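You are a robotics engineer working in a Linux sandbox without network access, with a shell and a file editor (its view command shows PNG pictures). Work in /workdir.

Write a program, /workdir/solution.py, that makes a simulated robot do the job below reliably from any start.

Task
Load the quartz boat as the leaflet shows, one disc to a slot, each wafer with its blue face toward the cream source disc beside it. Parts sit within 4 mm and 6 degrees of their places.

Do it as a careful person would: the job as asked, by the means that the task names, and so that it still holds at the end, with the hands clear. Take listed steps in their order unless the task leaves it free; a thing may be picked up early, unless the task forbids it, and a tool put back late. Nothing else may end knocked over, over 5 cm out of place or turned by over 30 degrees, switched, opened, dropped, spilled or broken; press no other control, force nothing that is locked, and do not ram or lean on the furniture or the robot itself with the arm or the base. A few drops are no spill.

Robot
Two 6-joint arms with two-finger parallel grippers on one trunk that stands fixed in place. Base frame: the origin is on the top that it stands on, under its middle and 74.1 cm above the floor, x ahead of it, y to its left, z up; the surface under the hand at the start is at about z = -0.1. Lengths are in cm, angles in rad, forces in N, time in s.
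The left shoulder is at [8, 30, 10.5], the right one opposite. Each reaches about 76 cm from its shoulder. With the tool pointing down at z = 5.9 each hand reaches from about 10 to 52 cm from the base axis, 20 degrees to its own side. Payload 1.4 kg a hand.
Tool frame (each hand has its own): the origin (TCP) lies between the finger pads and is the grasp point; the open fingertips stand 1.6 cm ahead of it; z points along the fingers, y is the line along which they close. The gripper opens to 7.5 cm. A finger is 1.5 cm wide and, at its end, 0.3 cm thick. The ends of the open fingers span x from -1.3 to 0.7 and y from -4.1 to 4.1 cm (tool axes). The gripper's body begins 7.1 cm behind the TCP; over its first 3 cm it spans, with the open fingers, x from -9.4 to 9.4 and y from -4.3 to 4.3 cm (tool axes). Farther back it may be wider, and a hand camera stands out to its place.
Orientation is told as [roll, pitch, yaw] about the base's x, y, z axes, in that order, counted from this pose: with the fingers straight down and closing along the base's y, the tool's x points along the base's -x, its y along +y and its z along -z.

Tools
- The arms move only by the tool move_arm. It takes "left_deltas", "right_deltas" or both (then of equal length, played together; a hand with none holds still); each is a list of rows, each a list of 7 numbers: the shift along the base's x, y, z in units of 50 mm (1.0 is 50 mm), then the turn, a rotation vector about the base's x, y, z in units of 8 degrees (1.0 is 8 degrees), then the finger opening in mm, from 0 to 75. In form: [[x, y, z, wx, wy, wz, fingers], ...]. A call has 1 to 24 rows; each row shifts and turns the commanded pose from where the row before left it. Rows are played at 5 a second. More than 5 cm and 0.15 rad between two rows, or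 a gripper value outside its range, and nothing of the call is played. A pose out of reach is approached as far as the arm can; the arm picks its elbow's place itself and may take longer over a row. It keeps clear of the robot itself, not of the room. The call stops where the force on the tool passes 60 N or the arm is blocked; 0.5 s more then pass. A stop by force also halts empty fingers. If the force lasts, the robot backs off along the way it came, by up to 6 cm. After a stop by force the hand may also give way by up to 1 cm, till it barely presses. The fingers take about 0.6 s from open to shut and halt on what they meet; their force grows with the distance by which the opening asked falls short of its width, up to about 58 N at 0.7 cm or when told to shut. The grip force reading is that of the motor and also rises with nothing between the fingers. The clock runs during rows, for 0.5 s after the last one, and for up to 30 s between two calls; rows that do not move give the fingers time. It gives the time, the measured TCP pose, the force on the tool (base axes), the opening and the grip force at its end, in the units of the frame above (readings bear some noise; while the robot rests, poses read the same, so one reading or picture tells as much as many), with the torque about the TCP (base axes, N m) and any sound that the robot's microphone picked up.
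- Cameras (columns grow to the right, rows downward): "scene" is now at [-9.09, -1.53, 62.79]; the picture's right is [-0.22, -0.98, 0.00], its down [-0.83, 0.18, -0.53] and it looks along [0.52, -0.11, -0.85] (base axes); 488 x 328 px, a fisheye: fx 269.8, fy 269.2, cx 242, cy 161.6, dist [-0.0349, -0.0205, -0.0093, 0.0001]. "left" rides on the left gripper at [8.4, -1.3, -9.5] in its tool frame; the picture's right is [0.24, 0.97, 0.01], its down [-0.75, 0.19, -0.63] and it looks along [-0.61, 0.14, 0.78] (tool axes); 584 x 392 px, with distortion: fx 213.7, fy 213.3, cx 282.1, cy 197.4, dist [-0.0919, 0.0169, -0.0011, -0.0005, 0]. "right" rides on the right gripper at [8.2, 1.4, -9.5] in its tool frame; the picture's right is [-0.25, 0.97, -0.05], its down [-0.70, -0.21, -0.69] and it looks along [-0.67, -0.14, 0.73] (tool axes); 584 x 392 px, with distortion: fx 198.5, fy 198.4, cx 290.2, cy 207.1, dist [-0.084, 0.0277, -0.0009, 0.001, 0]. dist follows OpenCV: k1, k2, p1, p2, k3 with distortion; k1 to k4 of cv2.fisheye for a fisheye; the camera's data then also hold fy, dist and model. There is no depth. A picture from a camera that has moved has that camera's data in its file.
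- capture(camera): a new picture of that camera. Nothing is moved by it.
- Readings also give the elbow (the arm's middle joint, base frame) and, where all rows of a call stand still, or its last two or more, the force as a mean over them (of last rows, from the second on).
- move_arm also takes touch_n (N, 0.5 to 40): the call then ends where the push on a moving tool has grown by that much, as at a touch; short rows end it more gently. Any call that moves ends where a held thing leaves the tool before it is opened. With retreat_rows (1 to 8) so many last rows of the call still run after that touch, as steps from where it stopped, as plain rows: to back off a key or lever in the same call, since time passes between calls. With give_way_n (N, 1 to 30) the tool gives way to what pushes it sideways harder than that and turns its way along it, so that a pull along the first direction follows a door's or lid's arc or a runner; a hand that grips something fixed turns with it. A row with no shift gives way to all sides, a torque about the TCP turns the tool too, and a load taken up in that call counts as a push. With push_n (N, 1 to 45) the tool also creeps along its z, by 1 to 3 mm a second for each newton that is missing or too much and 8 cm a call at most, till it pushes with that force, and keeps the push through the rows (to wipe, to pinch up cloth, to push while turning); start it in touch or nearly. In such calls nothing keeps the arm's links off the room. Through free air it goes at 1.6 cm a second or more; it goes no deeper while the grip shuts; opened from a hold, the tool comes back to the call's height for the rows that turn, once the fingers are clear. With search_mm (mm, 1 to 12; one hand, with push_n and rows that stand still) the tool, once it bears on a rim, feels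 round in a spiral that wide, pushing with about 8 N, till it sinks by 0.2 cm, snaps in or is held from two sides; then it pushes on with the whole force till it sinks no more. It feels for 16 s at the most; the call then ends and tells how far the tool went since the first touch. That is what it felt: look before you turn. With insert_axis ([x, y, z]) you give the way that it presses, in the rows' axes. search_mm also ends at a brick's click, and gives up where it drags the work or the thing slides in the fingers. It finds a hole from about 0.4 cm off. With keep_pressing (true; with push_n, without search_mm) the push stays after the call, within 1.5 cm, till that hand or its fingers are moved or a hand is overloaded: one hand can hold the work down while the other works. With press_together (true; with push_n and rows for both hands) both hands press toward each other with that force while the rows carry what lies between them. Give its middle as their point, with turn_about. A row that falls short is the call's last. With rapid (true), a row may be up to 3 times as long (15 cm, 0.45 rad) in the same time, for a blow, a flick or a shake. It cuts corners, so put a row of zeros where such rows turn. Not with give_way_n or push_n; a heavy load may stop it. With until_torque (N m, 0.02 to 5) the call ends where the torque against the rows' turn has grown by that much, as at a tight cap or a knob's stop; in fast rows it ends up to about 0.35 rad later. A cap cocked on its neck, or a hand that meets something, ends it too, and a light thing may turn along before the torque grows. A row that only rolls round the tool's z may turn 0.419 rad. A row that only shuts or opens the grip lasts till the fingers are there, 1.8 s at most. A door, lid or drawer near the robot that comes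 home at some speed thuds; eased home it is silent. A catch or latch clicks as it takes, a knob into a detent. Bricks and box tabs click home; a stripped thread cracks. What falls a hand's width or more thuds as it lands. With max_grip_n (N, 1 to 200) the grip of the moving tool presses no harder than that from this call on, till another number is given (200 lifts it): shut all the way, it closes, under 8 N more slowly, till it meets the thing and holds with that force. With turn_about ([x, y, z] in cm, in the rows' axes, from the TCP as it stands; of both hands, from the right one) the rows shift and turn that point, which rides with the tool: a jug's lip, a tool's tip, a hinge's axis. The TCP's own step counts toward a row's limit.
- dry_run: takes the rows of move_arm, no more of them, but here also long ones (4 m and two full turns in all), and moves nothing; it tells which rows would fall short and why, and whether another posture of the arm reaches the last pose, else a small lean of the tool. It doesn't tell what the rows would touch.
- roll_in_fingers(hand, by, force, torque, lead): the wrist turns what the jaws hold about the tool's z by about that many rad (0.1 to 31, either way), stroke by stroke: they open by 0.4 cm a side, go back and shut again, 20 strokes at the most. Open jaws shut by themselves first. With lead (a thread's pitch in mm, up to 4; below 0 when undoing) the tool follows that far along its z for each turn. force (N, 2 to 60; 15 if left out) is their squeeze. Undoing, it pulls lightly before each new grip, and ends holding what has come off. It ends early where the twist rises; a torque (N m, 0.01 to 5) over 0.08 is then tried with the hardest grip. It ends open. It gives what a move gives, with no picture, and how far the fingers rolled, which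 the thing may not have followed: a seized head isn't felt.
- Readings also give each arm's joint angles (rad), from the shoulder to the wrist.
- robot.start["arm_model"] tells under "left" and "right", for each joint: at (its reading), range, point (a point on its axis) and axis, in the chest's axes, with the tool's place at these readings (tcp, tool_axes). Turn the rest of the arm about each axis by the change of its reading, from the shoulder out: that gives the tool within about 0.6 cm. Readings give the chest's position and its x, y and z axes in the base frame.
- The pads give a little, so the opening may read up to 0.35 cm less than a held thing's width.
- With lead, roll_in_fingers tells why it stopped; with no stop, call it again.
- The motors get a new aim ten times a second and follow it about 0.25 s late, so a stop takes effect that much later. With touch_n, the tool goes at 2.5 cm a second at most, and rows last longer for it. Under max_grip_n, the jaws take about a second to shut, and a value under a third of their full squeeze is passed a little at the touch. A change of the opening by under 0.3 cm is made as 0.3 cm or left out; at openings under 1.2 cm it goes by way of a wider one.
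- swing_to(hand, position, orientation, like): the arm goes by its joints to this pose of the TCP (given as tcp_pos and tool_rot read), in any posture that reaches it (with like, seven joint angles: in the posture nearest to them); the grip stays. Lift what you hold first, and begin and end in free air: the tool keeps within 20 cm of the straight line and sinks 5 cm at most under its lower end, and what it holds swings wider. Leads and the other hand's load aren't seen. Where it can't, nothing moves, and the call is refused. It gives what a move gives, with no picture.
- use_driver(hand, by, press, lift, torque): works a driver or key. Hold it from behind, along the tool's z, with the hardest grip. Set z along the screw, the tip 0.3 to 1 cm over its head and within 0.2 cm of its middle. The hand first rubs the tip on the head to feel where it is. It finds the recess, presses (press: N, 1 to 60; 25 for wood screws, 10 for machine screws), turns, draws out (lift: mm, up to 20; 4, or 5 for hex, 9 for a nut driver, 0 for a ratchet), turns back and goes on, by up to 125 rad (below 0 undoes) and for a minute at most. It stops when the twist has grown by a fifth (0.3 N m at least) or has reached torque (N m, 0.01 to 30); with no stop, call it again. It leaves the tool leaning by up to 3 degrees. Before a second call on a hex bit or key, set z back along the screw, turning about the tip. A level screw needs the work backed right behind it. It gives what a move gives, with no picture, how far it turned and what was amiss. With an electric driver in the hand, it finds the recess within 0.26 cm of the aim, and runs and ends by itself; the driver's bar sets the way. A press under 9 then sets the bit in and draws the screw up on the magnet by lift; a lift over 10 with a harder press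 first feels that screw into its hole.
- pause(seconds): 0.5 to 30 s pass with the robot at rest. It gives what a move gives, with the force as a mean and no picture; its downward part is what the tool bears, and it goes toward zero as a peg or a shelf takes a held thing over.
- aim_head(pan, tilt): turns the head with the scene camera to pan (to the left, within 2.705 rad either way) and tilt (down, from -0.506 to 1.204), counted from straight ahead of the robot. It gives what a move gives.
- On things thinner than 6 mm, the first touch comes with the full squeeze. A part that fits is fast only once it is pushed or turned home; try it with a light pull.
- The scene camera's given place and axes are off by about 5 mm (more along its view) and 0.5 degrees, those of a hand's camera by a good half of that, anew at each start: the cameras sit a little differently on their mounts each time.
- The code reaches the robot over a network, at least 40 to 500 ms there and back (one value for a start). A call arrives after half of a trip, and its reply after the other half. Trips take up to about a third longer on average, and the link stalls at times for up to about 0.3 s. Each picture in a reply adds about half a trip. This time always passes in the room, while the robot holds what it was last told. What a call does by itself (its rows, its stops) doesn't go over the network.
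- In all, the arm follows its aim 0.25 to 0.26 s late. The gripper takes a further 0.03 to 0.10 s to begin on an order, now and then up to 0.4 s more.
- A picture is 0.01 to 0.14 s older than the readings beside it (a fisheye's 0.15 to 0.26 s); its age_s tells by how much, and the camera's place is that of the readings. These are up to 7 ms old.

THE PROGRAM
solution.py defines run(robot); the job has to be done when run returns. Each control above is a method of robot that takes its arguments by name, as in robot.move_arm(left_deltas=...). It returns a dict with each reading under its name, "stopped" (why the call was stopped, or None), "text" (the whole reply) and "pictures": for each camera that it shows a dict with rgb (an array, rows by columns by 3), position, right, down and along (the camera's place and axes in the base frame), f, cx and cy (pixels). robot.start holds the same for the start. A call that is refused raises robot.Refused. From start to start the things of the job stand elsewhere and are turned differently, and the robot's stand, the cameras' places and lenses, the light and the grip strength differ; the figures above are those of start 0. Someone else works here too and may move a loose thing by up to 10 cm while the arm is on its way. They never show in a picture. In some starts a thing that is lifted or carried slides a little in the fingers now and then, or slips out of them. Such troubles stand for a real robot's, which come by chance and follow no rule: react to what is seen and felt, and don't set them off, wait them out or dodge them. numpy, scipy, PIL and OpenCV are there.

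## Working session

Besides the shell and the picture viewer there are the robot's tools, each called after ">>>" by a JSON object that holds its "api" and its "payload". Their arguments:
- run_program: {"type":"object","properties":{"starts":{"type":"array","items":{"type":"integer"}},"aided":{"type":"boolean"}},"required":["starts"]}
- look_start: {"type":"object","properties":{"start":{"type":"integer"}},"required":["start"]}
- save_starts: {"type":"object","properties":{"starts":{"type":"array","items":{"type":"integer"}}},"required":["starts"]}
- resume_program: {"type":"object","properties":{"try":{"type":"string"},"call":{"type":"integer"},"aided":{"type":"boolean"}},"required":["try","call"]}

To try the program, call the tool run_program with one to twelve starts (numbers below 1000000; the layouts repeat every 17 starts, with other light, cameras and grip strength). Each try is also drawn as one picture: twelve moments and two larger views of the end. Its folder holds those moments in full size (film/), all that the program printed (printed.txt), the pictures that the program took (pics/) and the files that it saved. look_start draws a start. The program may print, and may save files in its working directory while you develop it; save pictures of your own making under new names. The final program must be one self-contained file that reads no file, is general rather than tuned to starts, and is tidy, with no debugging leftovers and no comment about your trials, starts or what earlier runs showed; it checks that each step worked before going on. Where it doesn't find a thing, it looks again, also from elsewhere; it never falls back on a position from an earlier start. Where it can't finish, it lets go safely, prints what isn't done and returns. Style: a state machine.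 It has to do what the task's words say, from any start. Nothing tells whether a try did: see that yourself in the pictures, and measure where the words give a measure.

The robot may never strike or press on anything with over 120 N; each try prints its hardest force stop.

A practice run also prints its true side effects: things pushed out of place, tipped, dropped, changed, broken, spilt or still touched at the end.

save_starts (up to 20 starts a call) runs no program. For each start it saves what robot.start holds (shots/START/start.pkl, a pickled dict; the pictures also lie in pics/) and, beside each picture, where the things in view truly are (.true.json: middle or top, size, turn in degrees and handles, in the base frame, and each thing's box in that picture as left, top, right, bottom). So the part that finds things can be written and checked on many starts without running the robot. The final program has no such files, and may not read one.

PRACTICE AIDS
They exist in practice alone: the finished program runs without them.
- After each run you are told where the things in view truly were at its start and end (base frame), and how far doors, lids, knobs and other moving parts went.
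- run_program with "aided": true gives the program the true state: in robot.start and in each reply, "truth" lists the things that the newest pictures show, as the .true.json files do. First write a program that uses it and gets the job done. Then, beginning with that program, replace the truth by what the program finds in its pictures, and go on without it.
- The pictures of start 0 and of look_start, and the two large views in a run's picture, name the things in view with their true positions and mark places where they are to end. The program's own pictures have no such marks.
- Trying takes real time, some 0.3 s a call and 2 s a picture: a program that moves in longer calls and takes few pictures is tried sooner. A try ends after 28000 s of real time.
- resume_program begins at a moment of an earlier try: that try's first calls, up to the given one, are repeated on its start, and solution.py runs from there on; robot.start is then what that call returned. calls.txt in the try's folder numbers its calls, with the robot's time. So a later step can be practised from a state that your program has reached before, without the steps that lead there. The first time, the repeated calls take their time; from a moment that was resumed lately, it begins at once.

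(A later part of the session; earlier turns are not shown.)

View /workdir/tmp/m0.png

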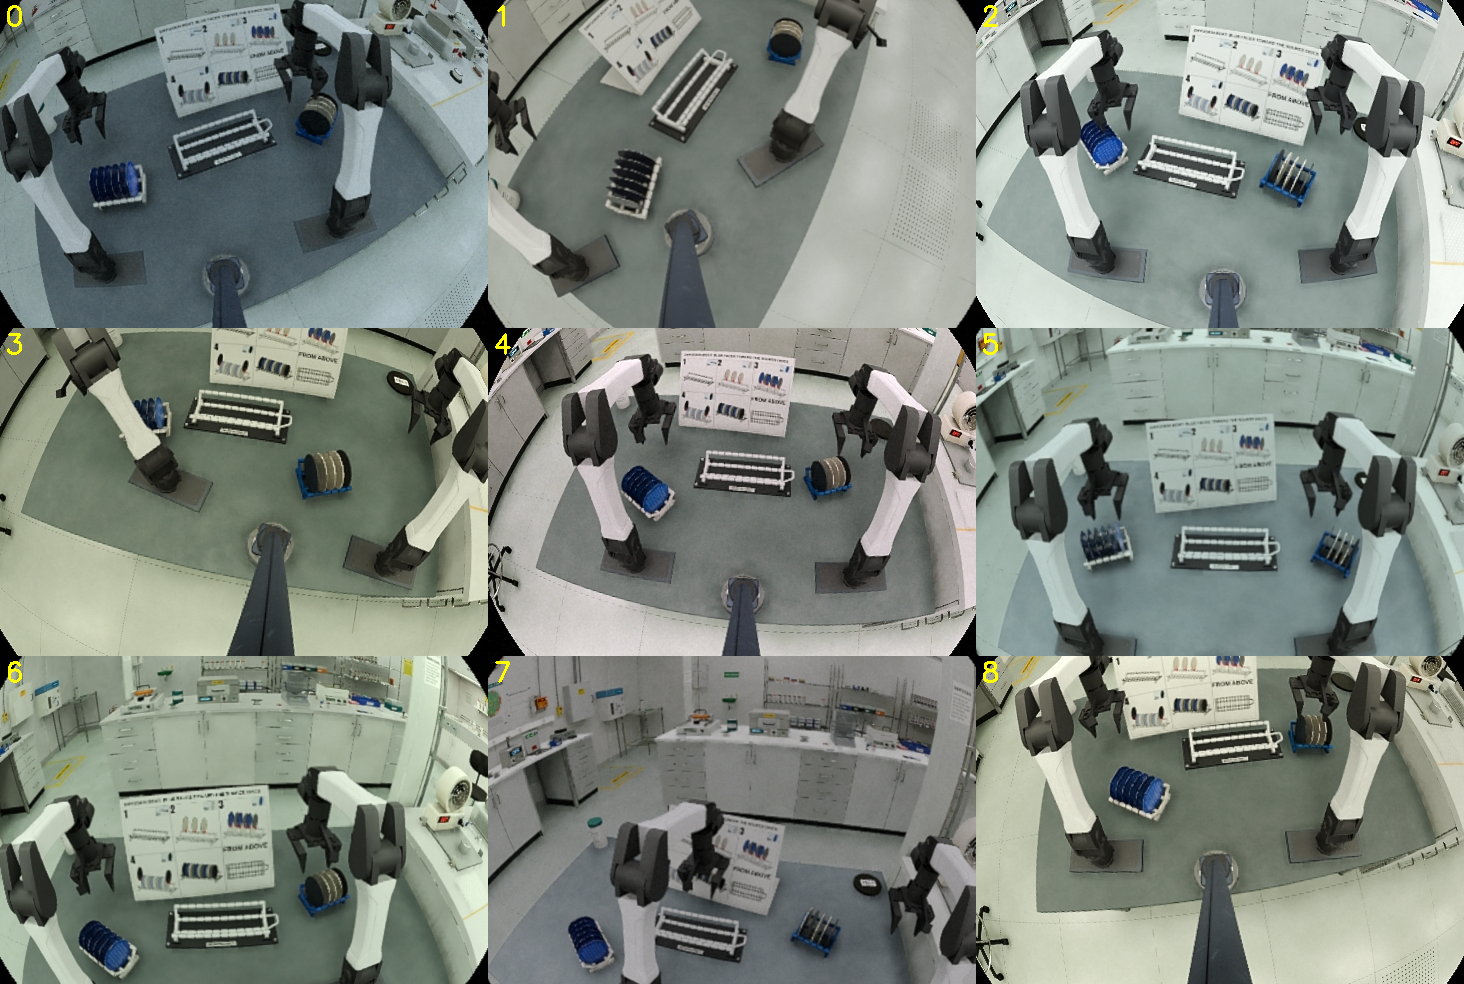

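View /workdir/tmp/m1.png

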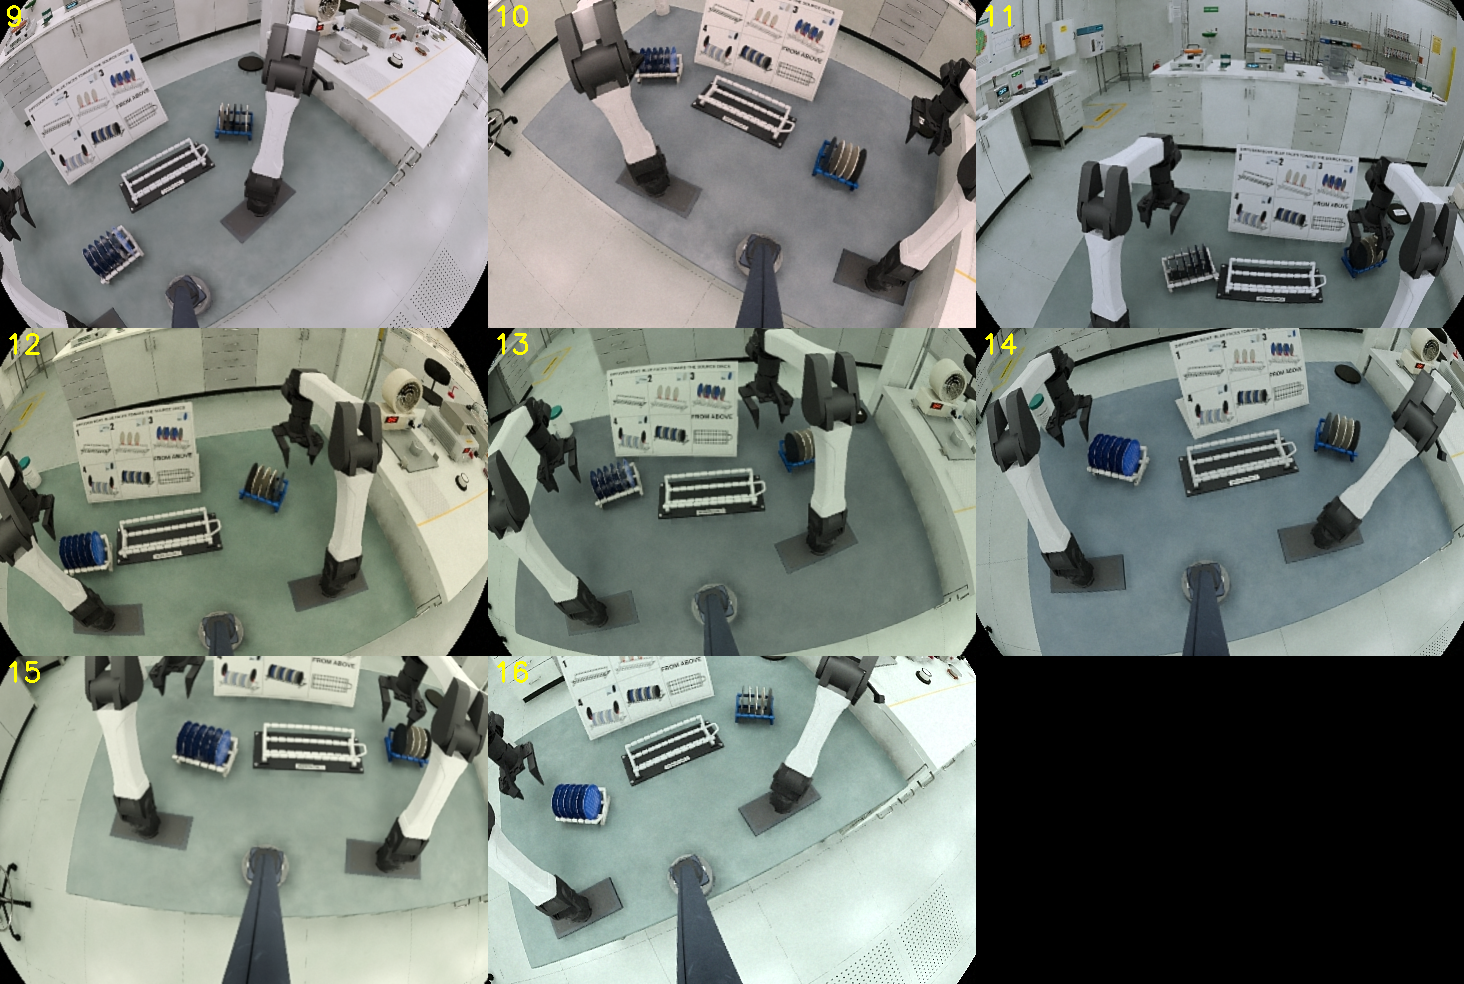

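```bash
cd /workdir; cat > tmp/base.py <<'E'
import numpy as np, pickle, cv2, time
from scipy.spatial.transform import Rotation as Rot
R0=np.diag([-1.,1.,-1.])
def rpy2R(r): return Rot.from_euler('xyz',r).as_matrix()@R0
def R2rpy(R): return Rot.from_matrix(R@R0).as_euler('xyz')
class Bot:
    def __init__(s,robot):
        s.r=robot; s.last=robot.start; s.log=[('start',{},robot.start)]
    def call(s,name,**kw):
        try:
            o=getattr(s.r,name)(**kw)
        except s.r.Refused as e:
            print('refused',name,e); return None
        s.log.append((name,kw,o))
        if 'left_tcp_pos' in o: s.last=o
        return o
    def pose(s,h): return np.array(s.last[h+'_tcp_pos']),rpy2R(s.last[h+'_tool_rot'])
    def go(s,h,p,R,w,step=3.0,**kw):
        p0,Ra=s.pose(h)
        dp=np.array(p)-p0; dw=Rot.from_matrix(R@Ra.T).as_rotvec()
        n=int(max(1,np.ceil(np.linalg.norm(dp)/step),np.ceil(np.linalg.norm(dw)/0.12)))
        rows=[list(dp/n/5)+list(np.degrees(dw)/n/8)+[w]]*n
        while rows:
            o=s.call('move_arm',**{h+'_deltas':rows[:24]},**kw); rows=rows[24:]
        print(h,'goal',np.round(p,2),np.round(R2rpy(R),3),'got',o[h+'_tcp_pos'],o[h+'_tool_rot'],o['stopped'],o['clock'],list(o['pictures']))
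        return o
    def save(s): pickle.dump(s.log,open('log.pkl','wb'))
E
cat tmp/base.py > solution.py; cat >> solution.py <<'E'
def run(robot):
    b=Bot(robot)
    try:
        print([a for a in dir(robot) if not a.startswith('_')])
        o=b.go('right',[36,-30,22],rpy2R([0,0,0]),75); print(o['text']); print({k:v for k,v in o.items() if k not in('pictures','text','truth')})
        o=b.go('right',[45,-11,20],rpy2R([0,-0.55,0.17]),75)
        o=b.call('capture',camera='right'); print(o['text'],o.keys())
        b.go('right',[45,-11,14],rpy2R([0,-0.7,0.17]),75); b.call('capture',camera='right')
        b.go('right',[48,-11,26],rpy2R([0,-0.8,0.3]),75); b.call('capture',camera='right')
        b.go('right',[52,-3,22],rpy2R([0,-0.8,0.3]),75); b.call('capture',camera='right')
        b.go('right',[54,-20,22],rpy2R([0,-0.8,0.3]),75); b.call('capture',camera='right')
        b.go('right',[50,-20,12],rpy2R([0,-0.6,0.3]),75); b.call('capture',camera='right')
        b.go('right',[48,-4,12],rpy2R([0,-0.6,0.3]),75); b.call('capture',camera='right')
        b.go('right',[36.6,-7.4,18],rpy2R([0,0,0.19]),75); b.call('capture',camera='right')
        b.go('right',[36.6,-7.4,10],rpy2R([0,0,0.19]),75); b.call('capture',camera='right')
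        b.go('right',[36.6,-7.4,10],rpy2R([0,0,0.19]),0); b.call('capture',camera='right')
        b.go('right',[37.6,-35.2,20],rpy2R([0,0,0.19]),12,step=20/5); b.call('capture',camera='right')
        b.go('left',[39,29,18],rpy2R([0,0,0]),75)
        b.go('left',[27.2,23.8,16],rpy2R([0,0,0]),75); b.call('capture',camera='left')
        b.go('left',[27.2,12,16],rpy2R([0,0,0.6]),75); b.call('capture',camera='left')
        b.go('left',[27.2,36,16],rpy2R([0,0,-0.8]),75); b.call('capture',camera='left')
        b.call('capture',camera='scene')
    finally: b.save()
E
sed -i "s/b.go('right',\[37.6,-35.2,20\]/b.go('right',[36.6,-7.4,18],rpy2R([0,0,0.19]),12); b.go('right',[37.6,-35.2,17]/" solution.py
```

```text
(no output)
```

>>> {"api": "run_program", "payload": {"starts": [0], "aided": true}}

```text
start 0: the program ran to its end; ended at 27 s after 32 calls; force stops 0; side effects: none; picture: runs/003_start0/film.png
truly, at the start (base frame, cm): carbide baffle middle [40.7, -38.0, 5.9], turned 48.0 degrees; device wafer middle [27.1, 18.6, 5.8], turned -1.0 degrees; source disc middle [39.2, -36.6, 5.9], turned 48.0 degrees; device wafer middle [27.1, 20.7, 5.8], turned -1.0 degrees; device wafer middle [27.2, 22.8, 5.8], turned -1.0 degrees; source disc middle [37.6, -35.2, 5.9], turned 48.0 degrees; device wafer middle [27.2, 24.8, 5.8], turned -1.0 degrees; device wafer middle [27.3, 26.9, 5.8], turned -1.0 degrees; source disc middle [36.0, -33.8, 5.9], turned 48.0 degrees; device wafer middle [27.3, 29.0, 5.8], turned -1.0 degrees; carbide baffle middle [34.5, -32.4, 5.9], turned 48.0 degrees; transfer cassette middle [37.6, -35.2, 2.3], turned -42.0 degrees; transfer cassette middle [27.2, 23.8, 2.3], turned -91.0 degrees; quartz boat middle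 [36.6, -7.4, 3.0], turned -79.0 degrees; leaflet middle [62.8, -12.9, 12.8], turned -80.0 degrees; swab tub middle [60.4, 57.4, 6.4], turned -137.0 degrees
truly, at the end (base frame, cm): carbide baffle middle [40.7, -38.0, 5.9], turned 48.0 degrees; device wafer middle [27.1, 18.6, 5.8], turned -1.0 degrees; source disc middle [39.2, -36.6, 5.9], turned 48.0 degrees; device wafer middle [27.1, 20.7, 5.8], turned -1.0 degrees; device wafer middle [27.2, 22.8, 5.8], turned -1.0 degrees; source disc middle [37.6, -35.2, 5.9], turned 48.0 degrees; device wafer middle [27.2, 24.8, 5.8], turned -1.0 degrees; device wafer middle [27.3, 26.9, 5.8], turned -1.0 degrees; source disc middle [36.0, -33.8, 5.9], turned 48.0 degrees; device wafer middle [27.3, 29.0, 5.8], turned -1.0 degrees; carbide baffle middle [34.5, -32.4, 5.9], turned 48.0 degrees; transfer cassette middle [37.6, -35.2, 2.3], turned -42.0 degrees; transfer cassette middle [27.2, 23.8, 2.3], turned -91.0 degrees; quartz boat middle [36.6, -7.4, 3.0], turned -79.0 degrees; leaflet middle [62.8, -12.9, 12.8], turned -80.0 degrees; swab tub middle [60.4, 57.4, 6.4], turned -137.0 degrees
: 0.1, 'left_joint angles': [0.007, 0.45, 0.0, 1.321, 1.4, 1.567, 0.007], 'left_elbow': [19.51, 29.89, 34.29], 'right_tcp_pos': [38.34, -29.74, 15.33], 'right_tool_rot': [0.0, 0.016, -0.002], 'right_wrist_force': [3.7, 0.4, 1.6], 'right_ft_torque': [-0.06, -0.01, -0.07], 'right_width': 7.5, 'right_grasp_force': 0.0, 'right_joint angles': [0.007, 0.401, 0.0, 1.23, 1.525, 1.571, 0.007], 'right_elbow': [18.3, -29.91, 34.79], 'right hand out of reach, approached as far as the arm can': 'row 2 (row 2: joint 4 at its end (1 is at the shoulder); short by 1.6 cm and 0.0 rad)', "right joints allow a turn about the tool's z of": [2.094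, -2.094], 'chest position': [0.01, -0.01, 10.5], 'chest axes': [[1.0, 0.0, 0.0], [0.0, 1.0, 0.0], [0.0, 0.0, 1.0]], 'head pan, tilt': [-0.216, 1.012]}
right goal [ 45 -11  20] [ 0.   -0.55  0.17] got [44.94, -10.9, 20.37] [0.0, -0.546, 0.174] None 3.0 []
taken dict_keys(['stopped', 'text', 'taken', 'truth', 'pictures'])
right goal [ 45 -11  14] [ 0.   -0.7   0.17] got [45.11, -11.16, 13.79] [-0.002, -0.7, 0.169] None 4.3 []
right goal [ 48 -11  26] [-0.  -0.8  0.3] got [48.13, -10.69, 26.26] [0.003, -0.81, 0.297] None 6.0 []
right goal [52 -3 22] [-0.  -0.8  0.3] got [52.12, -3.4, 21.76] [0.0, -0.796, 0.302] None 7.5 []
right goal [ 54 -20  22] [-0.  -0.8  0.3] got [53.98, -19.77, 22.01] [0.0, -0.789, 0.3] None 9.4 []
right goal [ 50 -20  12] [ 0.  -0.6  0.3] got [49.96, -20.19, 12.1] [0.002, -0.607, 0.297] None 10.9 []
right goal [48 -4 12] [ 0.  -0.6  0.3] got [47.81, -3.96, 12.08] [0.002, -0.599, 0.309] None 12.7 []
right goal [36.6 -7.4 18. ] [0.   0.   0.19] got [39.67, -6.61, 16.27] [0.0, -0.173, 0.216] None 14.4 []
right goal [36.6 -7.4 10. ] [0.   0.   0.19] got [36.56, -7.28, 9.68] [-0.005, 0.003, 0.192] None 15.7 []
right goal [36.6 -7.4 10. ] [0.   0.   0.19] got [36.5, -7.39, 9.94] [0.001, 0.007, 0.19] None 16.5 []
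right goal [36.6 -7.4 18. ] [0.   0.   0.19] got [36.58, -7.54, 13.48] [0.009, -0.009, 0.189] None 17.6 []
right goal [ 37.6 -35.2  17. ] [0.   0.   0.19] got [37.44, -34.28, 16.28] [-0.007, -0.002, 0.187] None 19.7 []
left goal [39 29 18] [0. 0. 0.] got [39.43, 29.42, 14.93] [-0.002, 0.016, 0.005] None 20.7 []
left goal [27.2 23.8 16. ] [0. 0. 0.] got [26.93, 23.7, 16.01] [-0.005, -0.003, -0.007] None 22.3 []
left goal [27.2 12.  16. ] [0.  0.  0.6] got [27.19, 12.44, 16.01] [0.005, 0.0, 0.602] None 24.1 []
left goal [27.2 36.  16. ] [ 0.   0.  -0.8] got [27.37, 35.5, 16.2] [0.002, -0.005, -0.799] None 27.2 []
```

```bash
cd /workdir/runs/003_start0; ls . pics film; head -c 3500 printed.txt; cat calls.txt | cut -c1-200 | head
```

```text
.:
calls.txt
film
film.png
log.pkl
pics
printed.txt
solution.py

film:
00_0s.png
01_6s.png
02_6s.png
03_13s.png
04_13s.png
05_20s.png
06_20s.png
07_27s.png
08_27s.png
09_27s.png
10_27s.png
11_27s.png

pics:
000_left.json
000_left.png
000_right.json
000_right.png
000_scene.json
000_scene.png
003_right.json
003_right.png
005_right.json
005_right.png
008_right.json
008_right.png
010_right.json
010_right.png
012_right.json
012_right.png
014_right.json
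014_right.png
017_right.json
017_right.png
019_right.json
019_right.png
021_right.json
021_right.png
023_right.json
023_right.png
027_right.json
027_right.png
030_left.json
030_left.png
032_left.json
032_left.png
035_left.json
035_left.png
036_scene.json
036_scene.png
['Refused', 'start']
right goal [ 36 -30  22] [0. 0. 0.] got [38.34, -29.74, 15.33] [0.0, 0.016, -0.002] None 1.0 []
clock: 1.0
left_tcp_pos: [39.56, 29.66, 11.34]
left_tool_rot: [-0.003, 0.031, -0.002]
left_wrist_force: [-0.1, 0.0, -0.3]
left_ft_torque: [0.01, 0.0, -0.03]
left_width: 7.5
left_grasp_force: 0.1
left_joint angles: [0.007, 0.45, 0.0, 1.321, 1.4, 1.567, 0.007]
left_elbow: [19.51, 29.89, 34.29]
right_tcp_pos: [38.34, -29.74, 15.33]
right_tool_rot: [0.0, 0.016, -0.002]
right_wrist_force: [3.7, 0.4, 1.6]
right_ft_torque: [-0.06, -0.01, -0.07]
right_width: 7.5
right_grasp_force: 0.0
right_joint angles: [0.007, 0.401, 0.0, 1.23, 1.525, 1.571, 0.007]
right_elbow: [18.3, -29.91, 34.79]
right hand out of reach, approached as far as the arm can: row 2 (row 2: joint 4 at its end (1 is at the shoulder); short by 1.6 cm and 0.0 rad)
right joints allow a turn about the tool's z of: [2.094, -2.094]
chest position: [0.01, -0.01, 10.5]
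chest axes: [[1.0, 0.0, 0.0], [0.0, 1.0, 0.0], [0.0, 0.0, 1.0]]
head pan, tilt: [-0.216, 1.012]
{'stopped': None, 'clock': 1.0, 'left_tcp_pos': [39.56, 29.66, 11.34], 'left_tool_rot': [-0.003, 0.031, -0.002], 'left_wrist_force': [-0.1, 0.0, -0.3], 'left_ft_torque': [0.01, 0.0, -0.03], 'left_width': 7.5, 'left_grasp_force': 0.1, 'left_joint angles': [0.007, 0.45, 0.0, 1.321, 1.4, 1.567, 0.007], 'left_elbow': [19.51, 29.89, 34.29], 'right_tcp_pos': [38.34, -29.74, 15.33], 'right_tool_rot': [0.0, 0.016, -0.002], 'right_wrist_force': [3.7, 0.4, 1.6], 'right_ft_torque': [-0.06, -0.01, -0.07], 'right_width': 7.5, 'right_grasp_force': 0.0, 'right_joint angles': [0.007, 0.401, 0.0, 1.23, 1.525, 1.571, 0.007], 'right_elbow': [18.3, -29.91, 34.79], 'right hand out of reach, approached as far as the arm can': 'row 2 (row 2: joint 4 at its end (1 is at the shoulder); short by 1.6 cm and 0.0 rad)', "right joints allow a turn about the tool's z of": [2.094, -2.094], 'chest position': [0.01, -0.01, 10.5], 'chest axes': [[1.0, 0.0, 0.0], [0.0, 1.0, 0.0], [0.0, 0.0, 1.0]], 'head pan, tilt': [-0.216, 1.012]}
right goal [ 45 -11  20] [ 0.   -0.55  0.17] got [44.94, -10.9, 20.37] [0.0, -0.546, 0.174] None 3.0 []
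taken dict_keys(['stopped', 'text', 'taken', 'truth', 'pictures'])
right goal [ 45 -11  14] [ 0.   -0.7   0.17] got [45.11, -11.16, 13.79] [-0.002, -0.7, 0.169] None 4.3 []
right goal [ 48 -11  26] [-0.  -0.8  0.3] got [48.13, -10.69, 26.26] [0.003, -0.81, 0.297] None 6.0 []
right goal [52 -3 22] [-0.  -0.8  0.3] got [52.12, -3.4, 21.76] [0.0, -0.796, 0.302] None 7.5 []
right goal [ 54 -20  22] [-0.  -0.8  0.3] got [53.98, -19.77, 22.01] [0.0, -0.789, 0.3] None 9.4 []
right goal [ 50 -20  12] [ 0.  -0.6  0.3] got [49.96, -20.19, 12.1] [0.002, -0.607, 0.297] None 10.9 []
right goal [48 -4 12] [ 0.  -0.6  0.3] got [47.81, -3.96, 12.08] [0.002, -0.599, 0.309] None 12.7 []
right goal [36.6 -7.4 18. ] [0.   0.   0.19] got [39.67, -6.61, 16.27] [0.0, -0.173, 0.216] None 14.4 []
right goal [36.6 -7.4 10. ] [0.   0.   0.19] got [36.56, -7.28, 9.68] [-0.005, 0.003, 0.192] None 15.7 []
right goal [36.6 -7.4 10. ] [0.   0.   0.19] got [36.5, -7.39, 9.94] [0.001, 0.007, 0.19] None 16.5 []
right goal [36.6 -7.4 18. ] [0.   0.   0.19] got [36.58, -7.54, 13.48] [0.009, -0.009, 0.189] None 17.6 []
right goal [ 37.6 -35.2  17. ] [0.   0.   0.19] got [37.44, -34.28, 16.28] [-0.007, -0.002, 0.187] None 19.7 []
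left goal [39 29 18] [0. 0. 0.] got [39.43, 29.42, 14.93] [-0.002, 0.016, 0.005] None 20.7 []
left goal [27.2 23.8 16. ] [0. 0. 0.1 1.0 s move_arm
2 3.0 s move_arm
3 3.1 s capture
4 4.3 s move_arm
5 4.3 s capture
6 6.0 s move_arm
7 6.0 s capture
8 7.5 s move_arm
9 7.6 s capture
10 9.4 s move_arm
```

View /workdir/runs/003_start0/film.png

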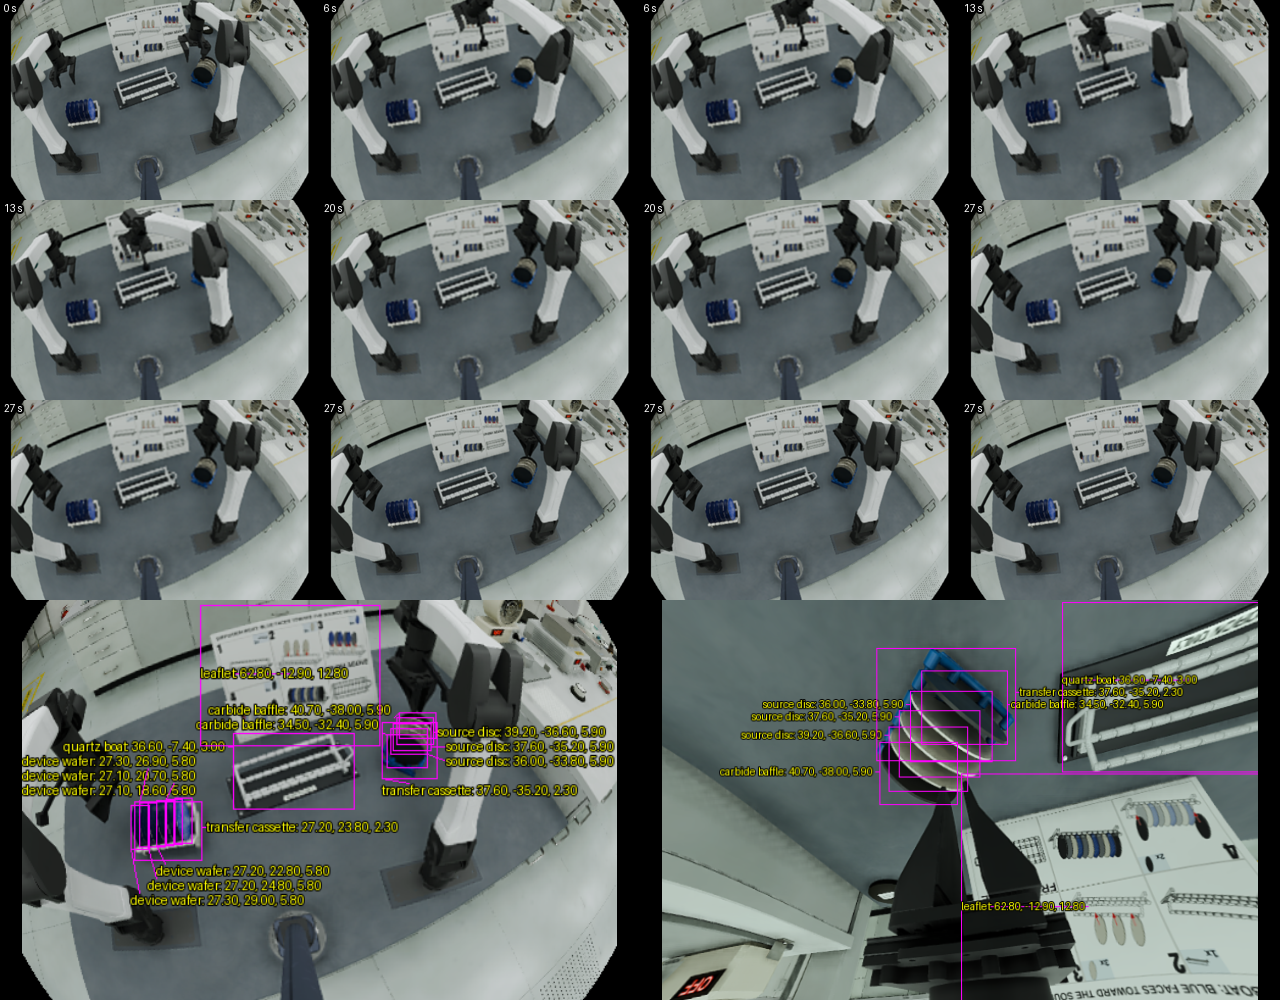

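```bash
cd /workdir; cat > tmp/m.py <<'E'
import sys,cv2,numpy as np
# usage: m.py out cols scale rot files...
out,cols,sc,rot=sys.argv[1],int(sys.argv[2]),float(sys.argv[3]),int(sys.argv[4])
ims=[]
for f in sys.argv[5:]:
    im=cv2.imread(f)
    if rot and 'scene' not in f: im=im[::-1,::-1].copy()
    im=cv2.resize(im,(int(584*sc),int(392*sc)),interpolation=cv2.INTER_CUBIC if sc>1 else cv2.INTER_AREA)
    cv2.putText(im,f.split('/')[-1][:-4],(4,14),0,0.5,(0,255,255),1)
    ims.append(im)
while len(ims)%cols: ims.append(np.zeros_like(ims[0]))
cv2.imwrite(out,np.vstack([np.hstack(ims[i:i+cols]) for i in range(0,len(ims),cols)]))
E
P=runs/003_start0/pics; python3 tmp/m.py tmp/a.png 3 1 1 $P/003_right.png $P/005_right.png $P/008_right.png $P/010_right.png $P/014_right.png $P/017_right.png; python3 tmp/m.py tmp/b.png 3 1 1 $P/019_right.png $P/021_right.png $P/023_right.png $P/030_left.png $P/032_left.png $P/035_left.png
```

```text
(no output)
```

View /workdir/tmp/a.png

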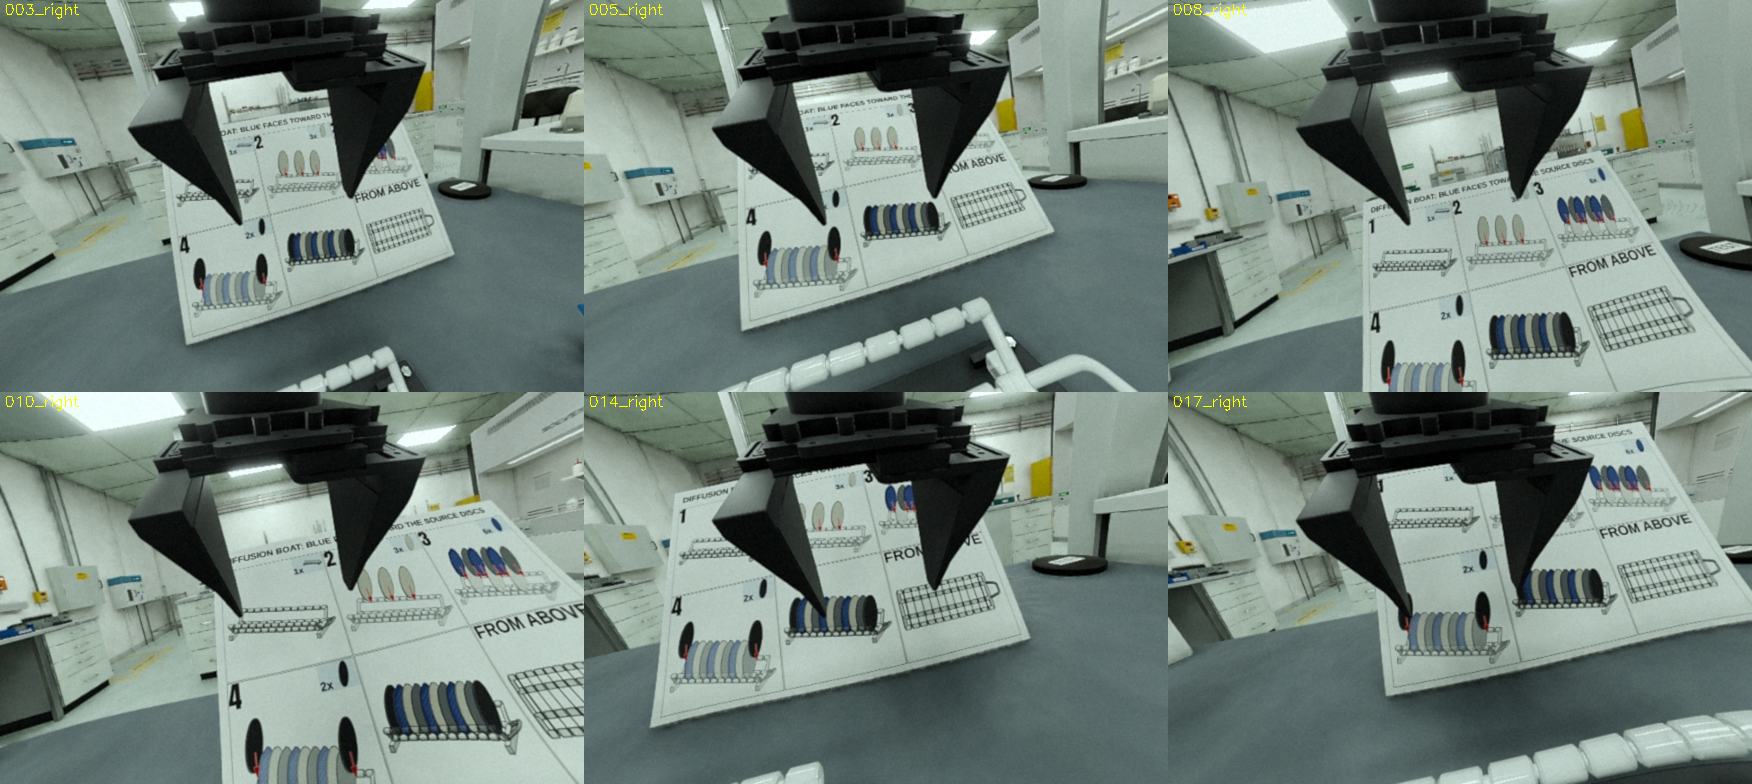

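View /workdir/tmp/b.png

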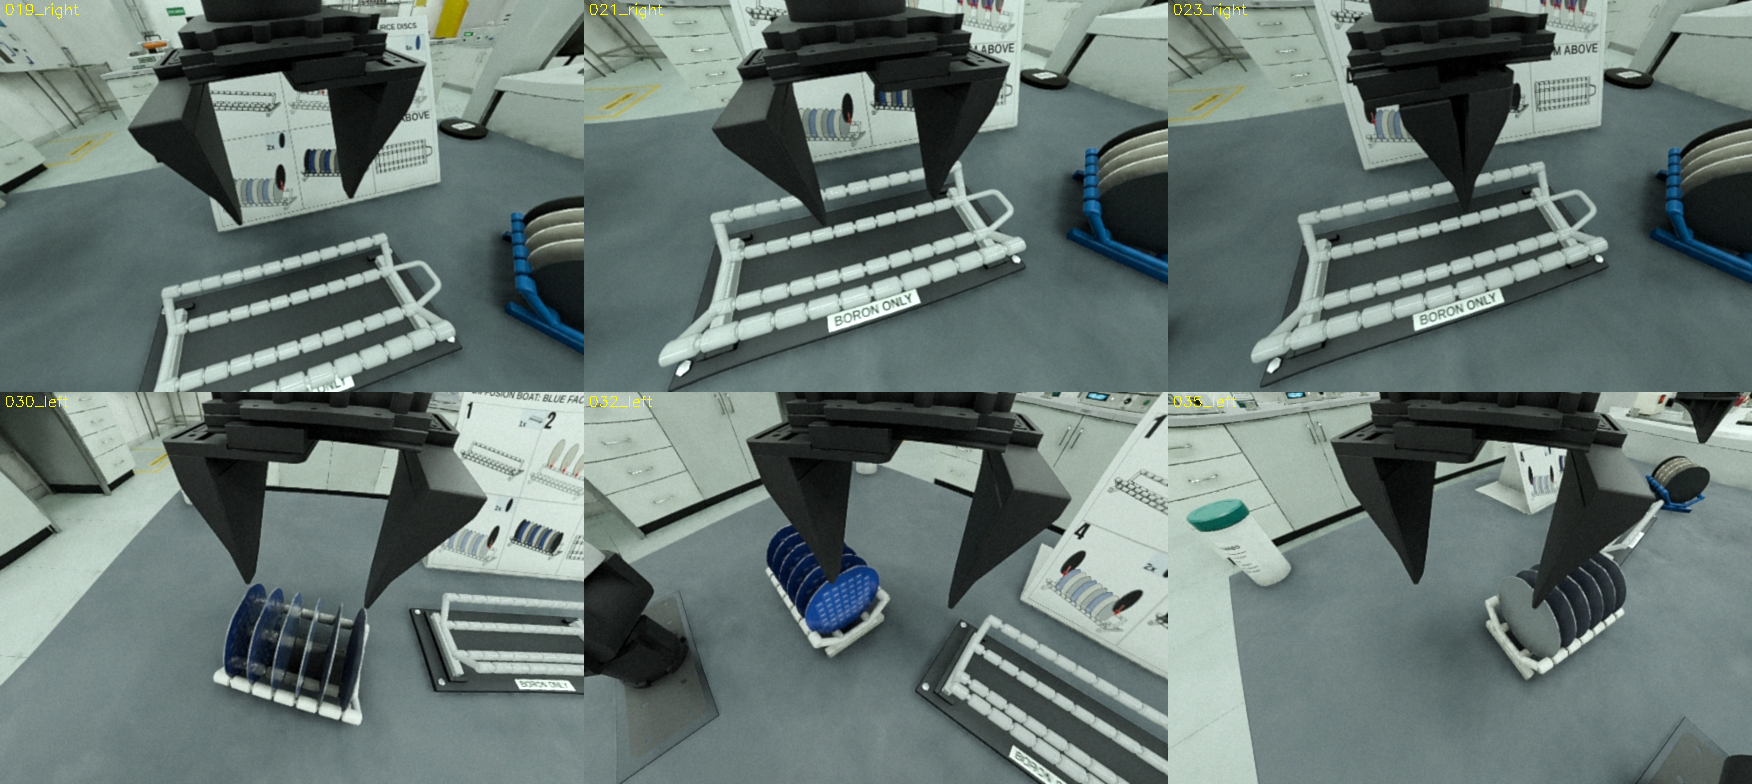

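```bash
cd /workdir; cat > tmp/z.py <<'E'
import sys,cv2,numpy as np
out,f,rot=sys.argv[1],sys.argv[2],int(sys.argv[3]); x0,y0,x1,y1,sc=map(int,sys.argv[4:9])
im=cv2.imread(f)
if rot: im=im[::-1,::-1]
cv2.imwrite(out,cv2.resize(im[y0:y1,x0:x1],None,fx=sc,fy=sc,interpolation=cv2.INTER_CUBIC))
E
P=runs/003_start0/pics; python3 tmp/z.py tmp/a.png $P/010_right.png 1 200 90 584 392 4;  python3 tmp/z.py tmp/b.png $P/023_right.png 1 60 140 460 392 4; python3 tmp/z.py tmp/c.png $P/005_right.png 1 140 270 560 392 4
```

```text
(no output)
```

View /workdir/tmp/a.png

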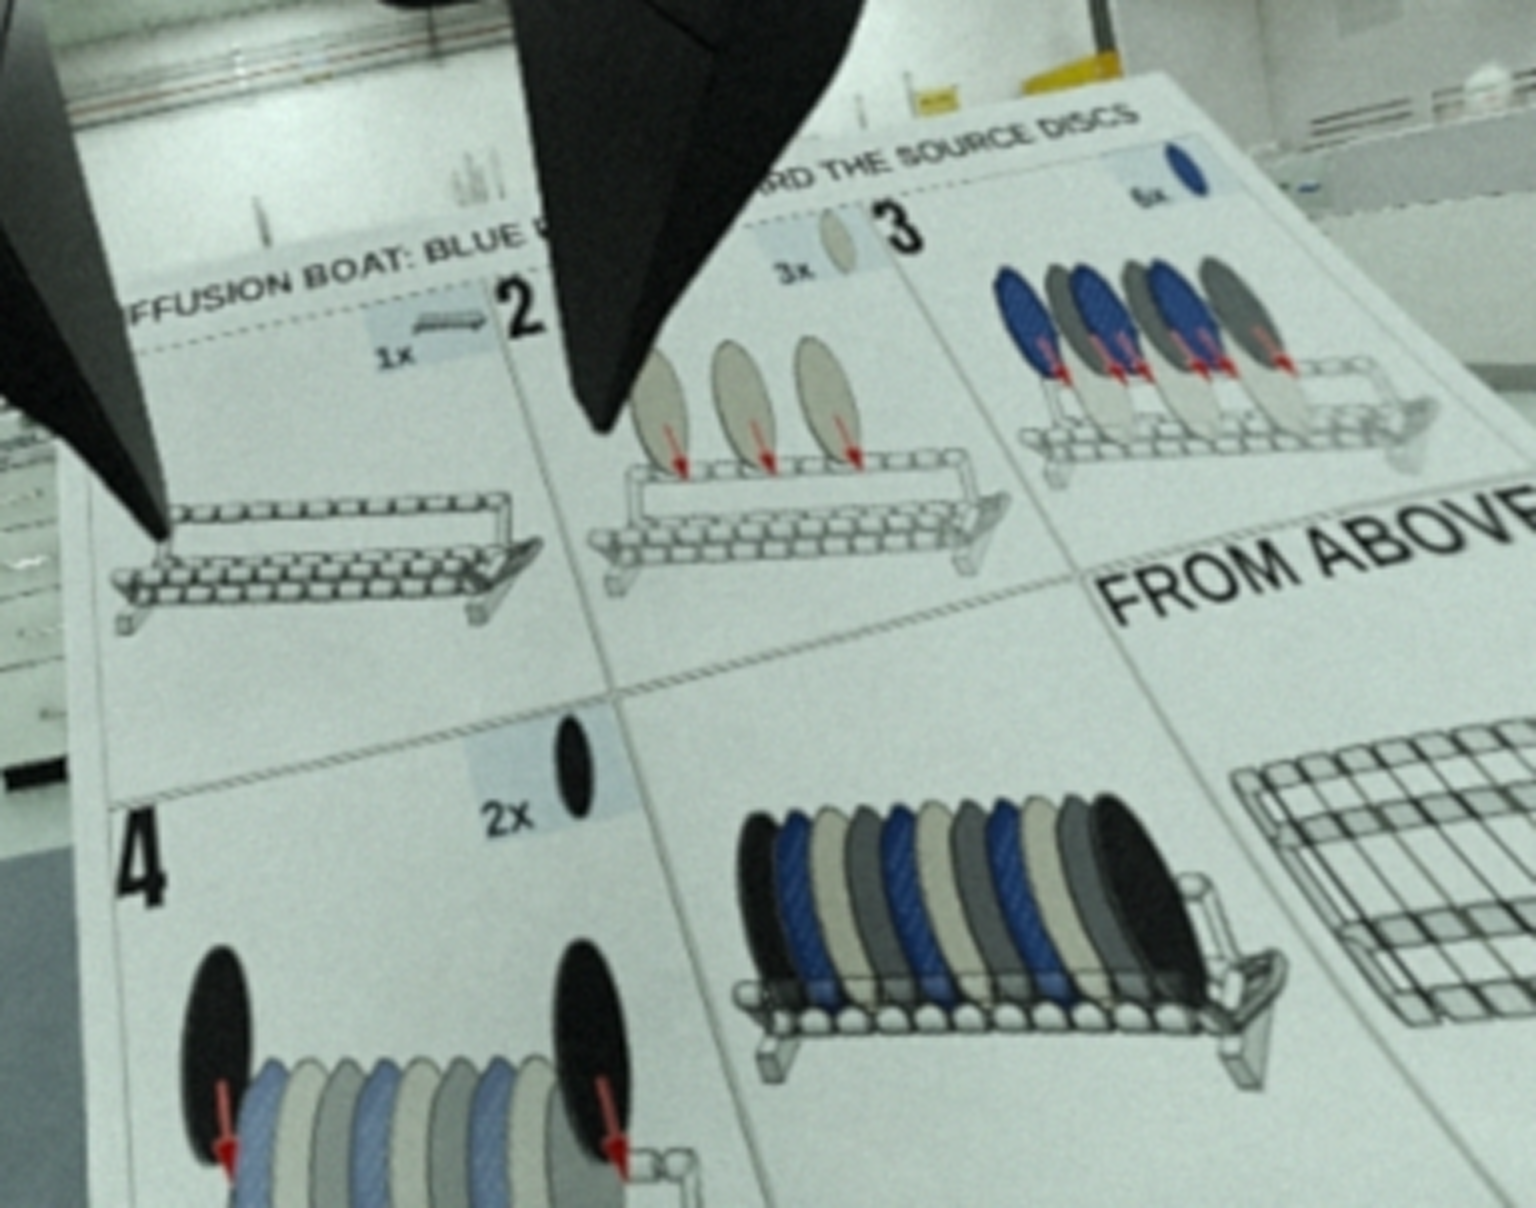

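View /workdir/tmp/b.png

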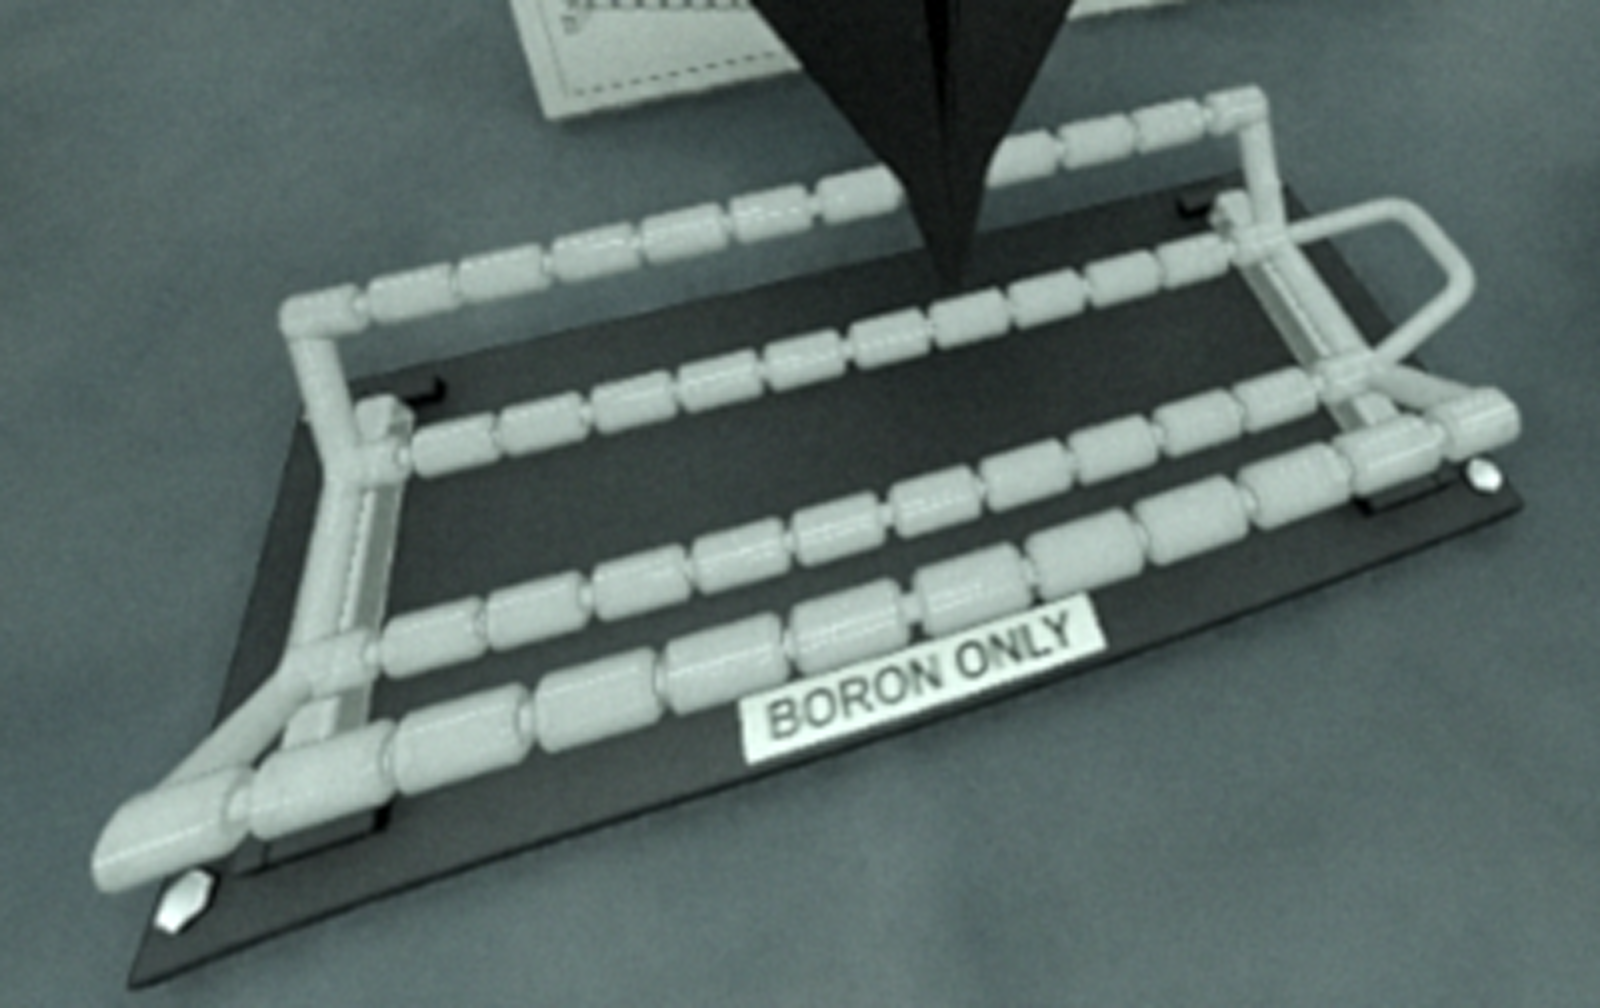

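View /workdir/tmp/c.png

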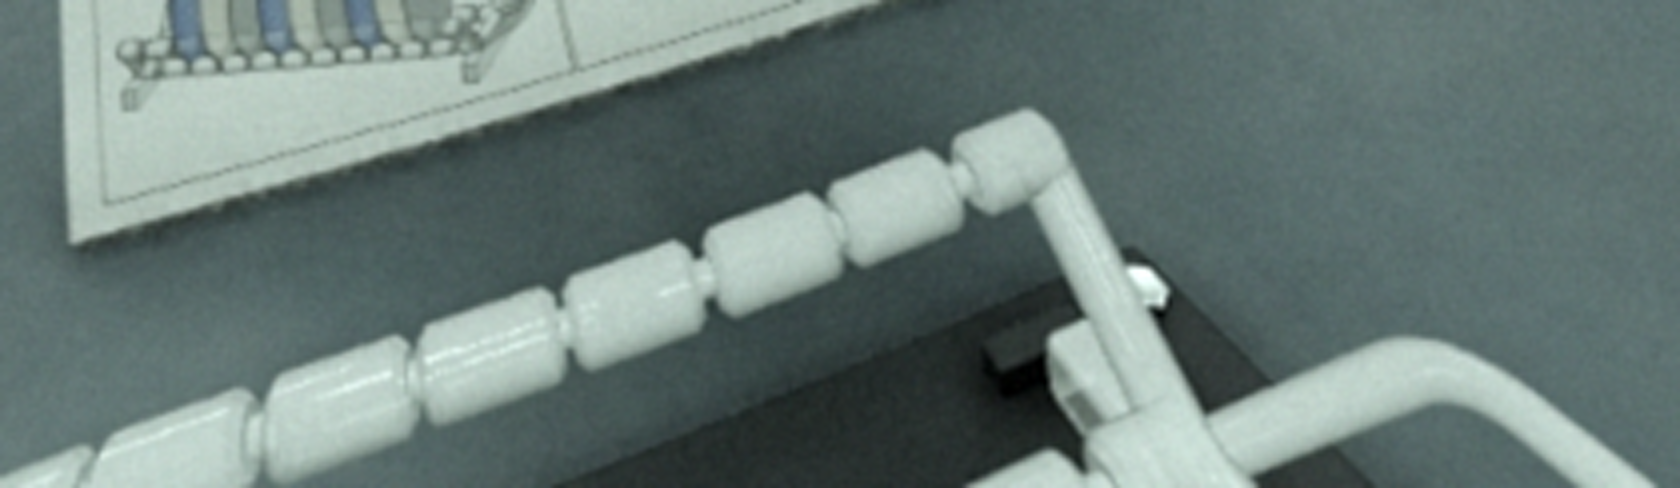

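```bash
cd /workdir; cat tmp/base.py > solution.py; cat >> solution.py <<'E'
def run(robot):
    b=Bot(robot)
    T=robot.start['truth']
    boat=[t for t in T if t['name']=='quartz boat'][0]
    c=np.array(boat['centre']); yaw=np.radians(boat['yaw']+90)
    Rz=Rot.from_euler('z',yaw).as_matrix()
    def at(x,y,z,r,p,yw,w=0):
        b.go('right',np.array([c[0],c[1],c[2]-3])+Rz@[x,y,z],Rz@rpy2R([r,p,yw]),w); b.call('capture',camera='right')
    def step(d,n=1):
        o=b.call('move_arm',right_deltas=[list(np.array(d[:3])/5)+list(np.array(d[3:])/8)+[0]]+[[0]*7]*(n-1))
        print(d,o['right_tcp_pos'],o['right_tool_rot'],o['right_joint angles'],o['right_wrist_force'],o['clock'])
    try:
        b.go('right',[40,-30,18],rpy2R([0,-0.4,0]),75)
        b.go('right',[40,-20,18],rpy2R([0,-0.4,0]),0)
        at(0,-5,12,0,-0.2,0)
        for i in range(3): step([0,0,0,0,0,0])
        for ax in range(3):
            for sg in (1,-1,-1,1):
                for i in range(6):
                    d=[0]*6; d[ax]=sg*0.1; step(d)
                    if ax==1 and i%2==1: b.call('capture',camera='right')
        for ax in range(3,6):
            for sg in (1,-1,-1,1):
                for i in range(4):
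                    d=[0]*6; d[ax]=sg*0.5; step(d)
                    if ax!=4 and i%2==1: b.call('capture',camera='right')
        at(0,-5,7.5,0,0,0,75)
        at(2,-5,5,0,0.0,0,75)
        at(0,-5,5,0,-0.3,0,75)
        at(2,-5,8,0,-0.6,0,75)
        at(2,-10,8,0,-0.6,0,75)
        at(2,9,8,0,-0.6,0,75)
        at(-2,0,9,0,-0.8,0,75)
        at(0,-5,8,0,-0.5,1.57,75)
        at(0,-10,10,0,-0.8,1.57,75)
        at(0,-8,12,0,0,1.57,75)
        at(0,-10,12,0,0,2.3,75)
        at(0,-10,10,0,-0.3,0.8,75)
        at(0,-5,10,0,-0.3,-0.6,75)
        at(0,-5,10,0,-0.3,0,12)
        at(0,-5,10,0,-0.3,0,8)
    finally: b.save()
E
```

```text
(no output)
```

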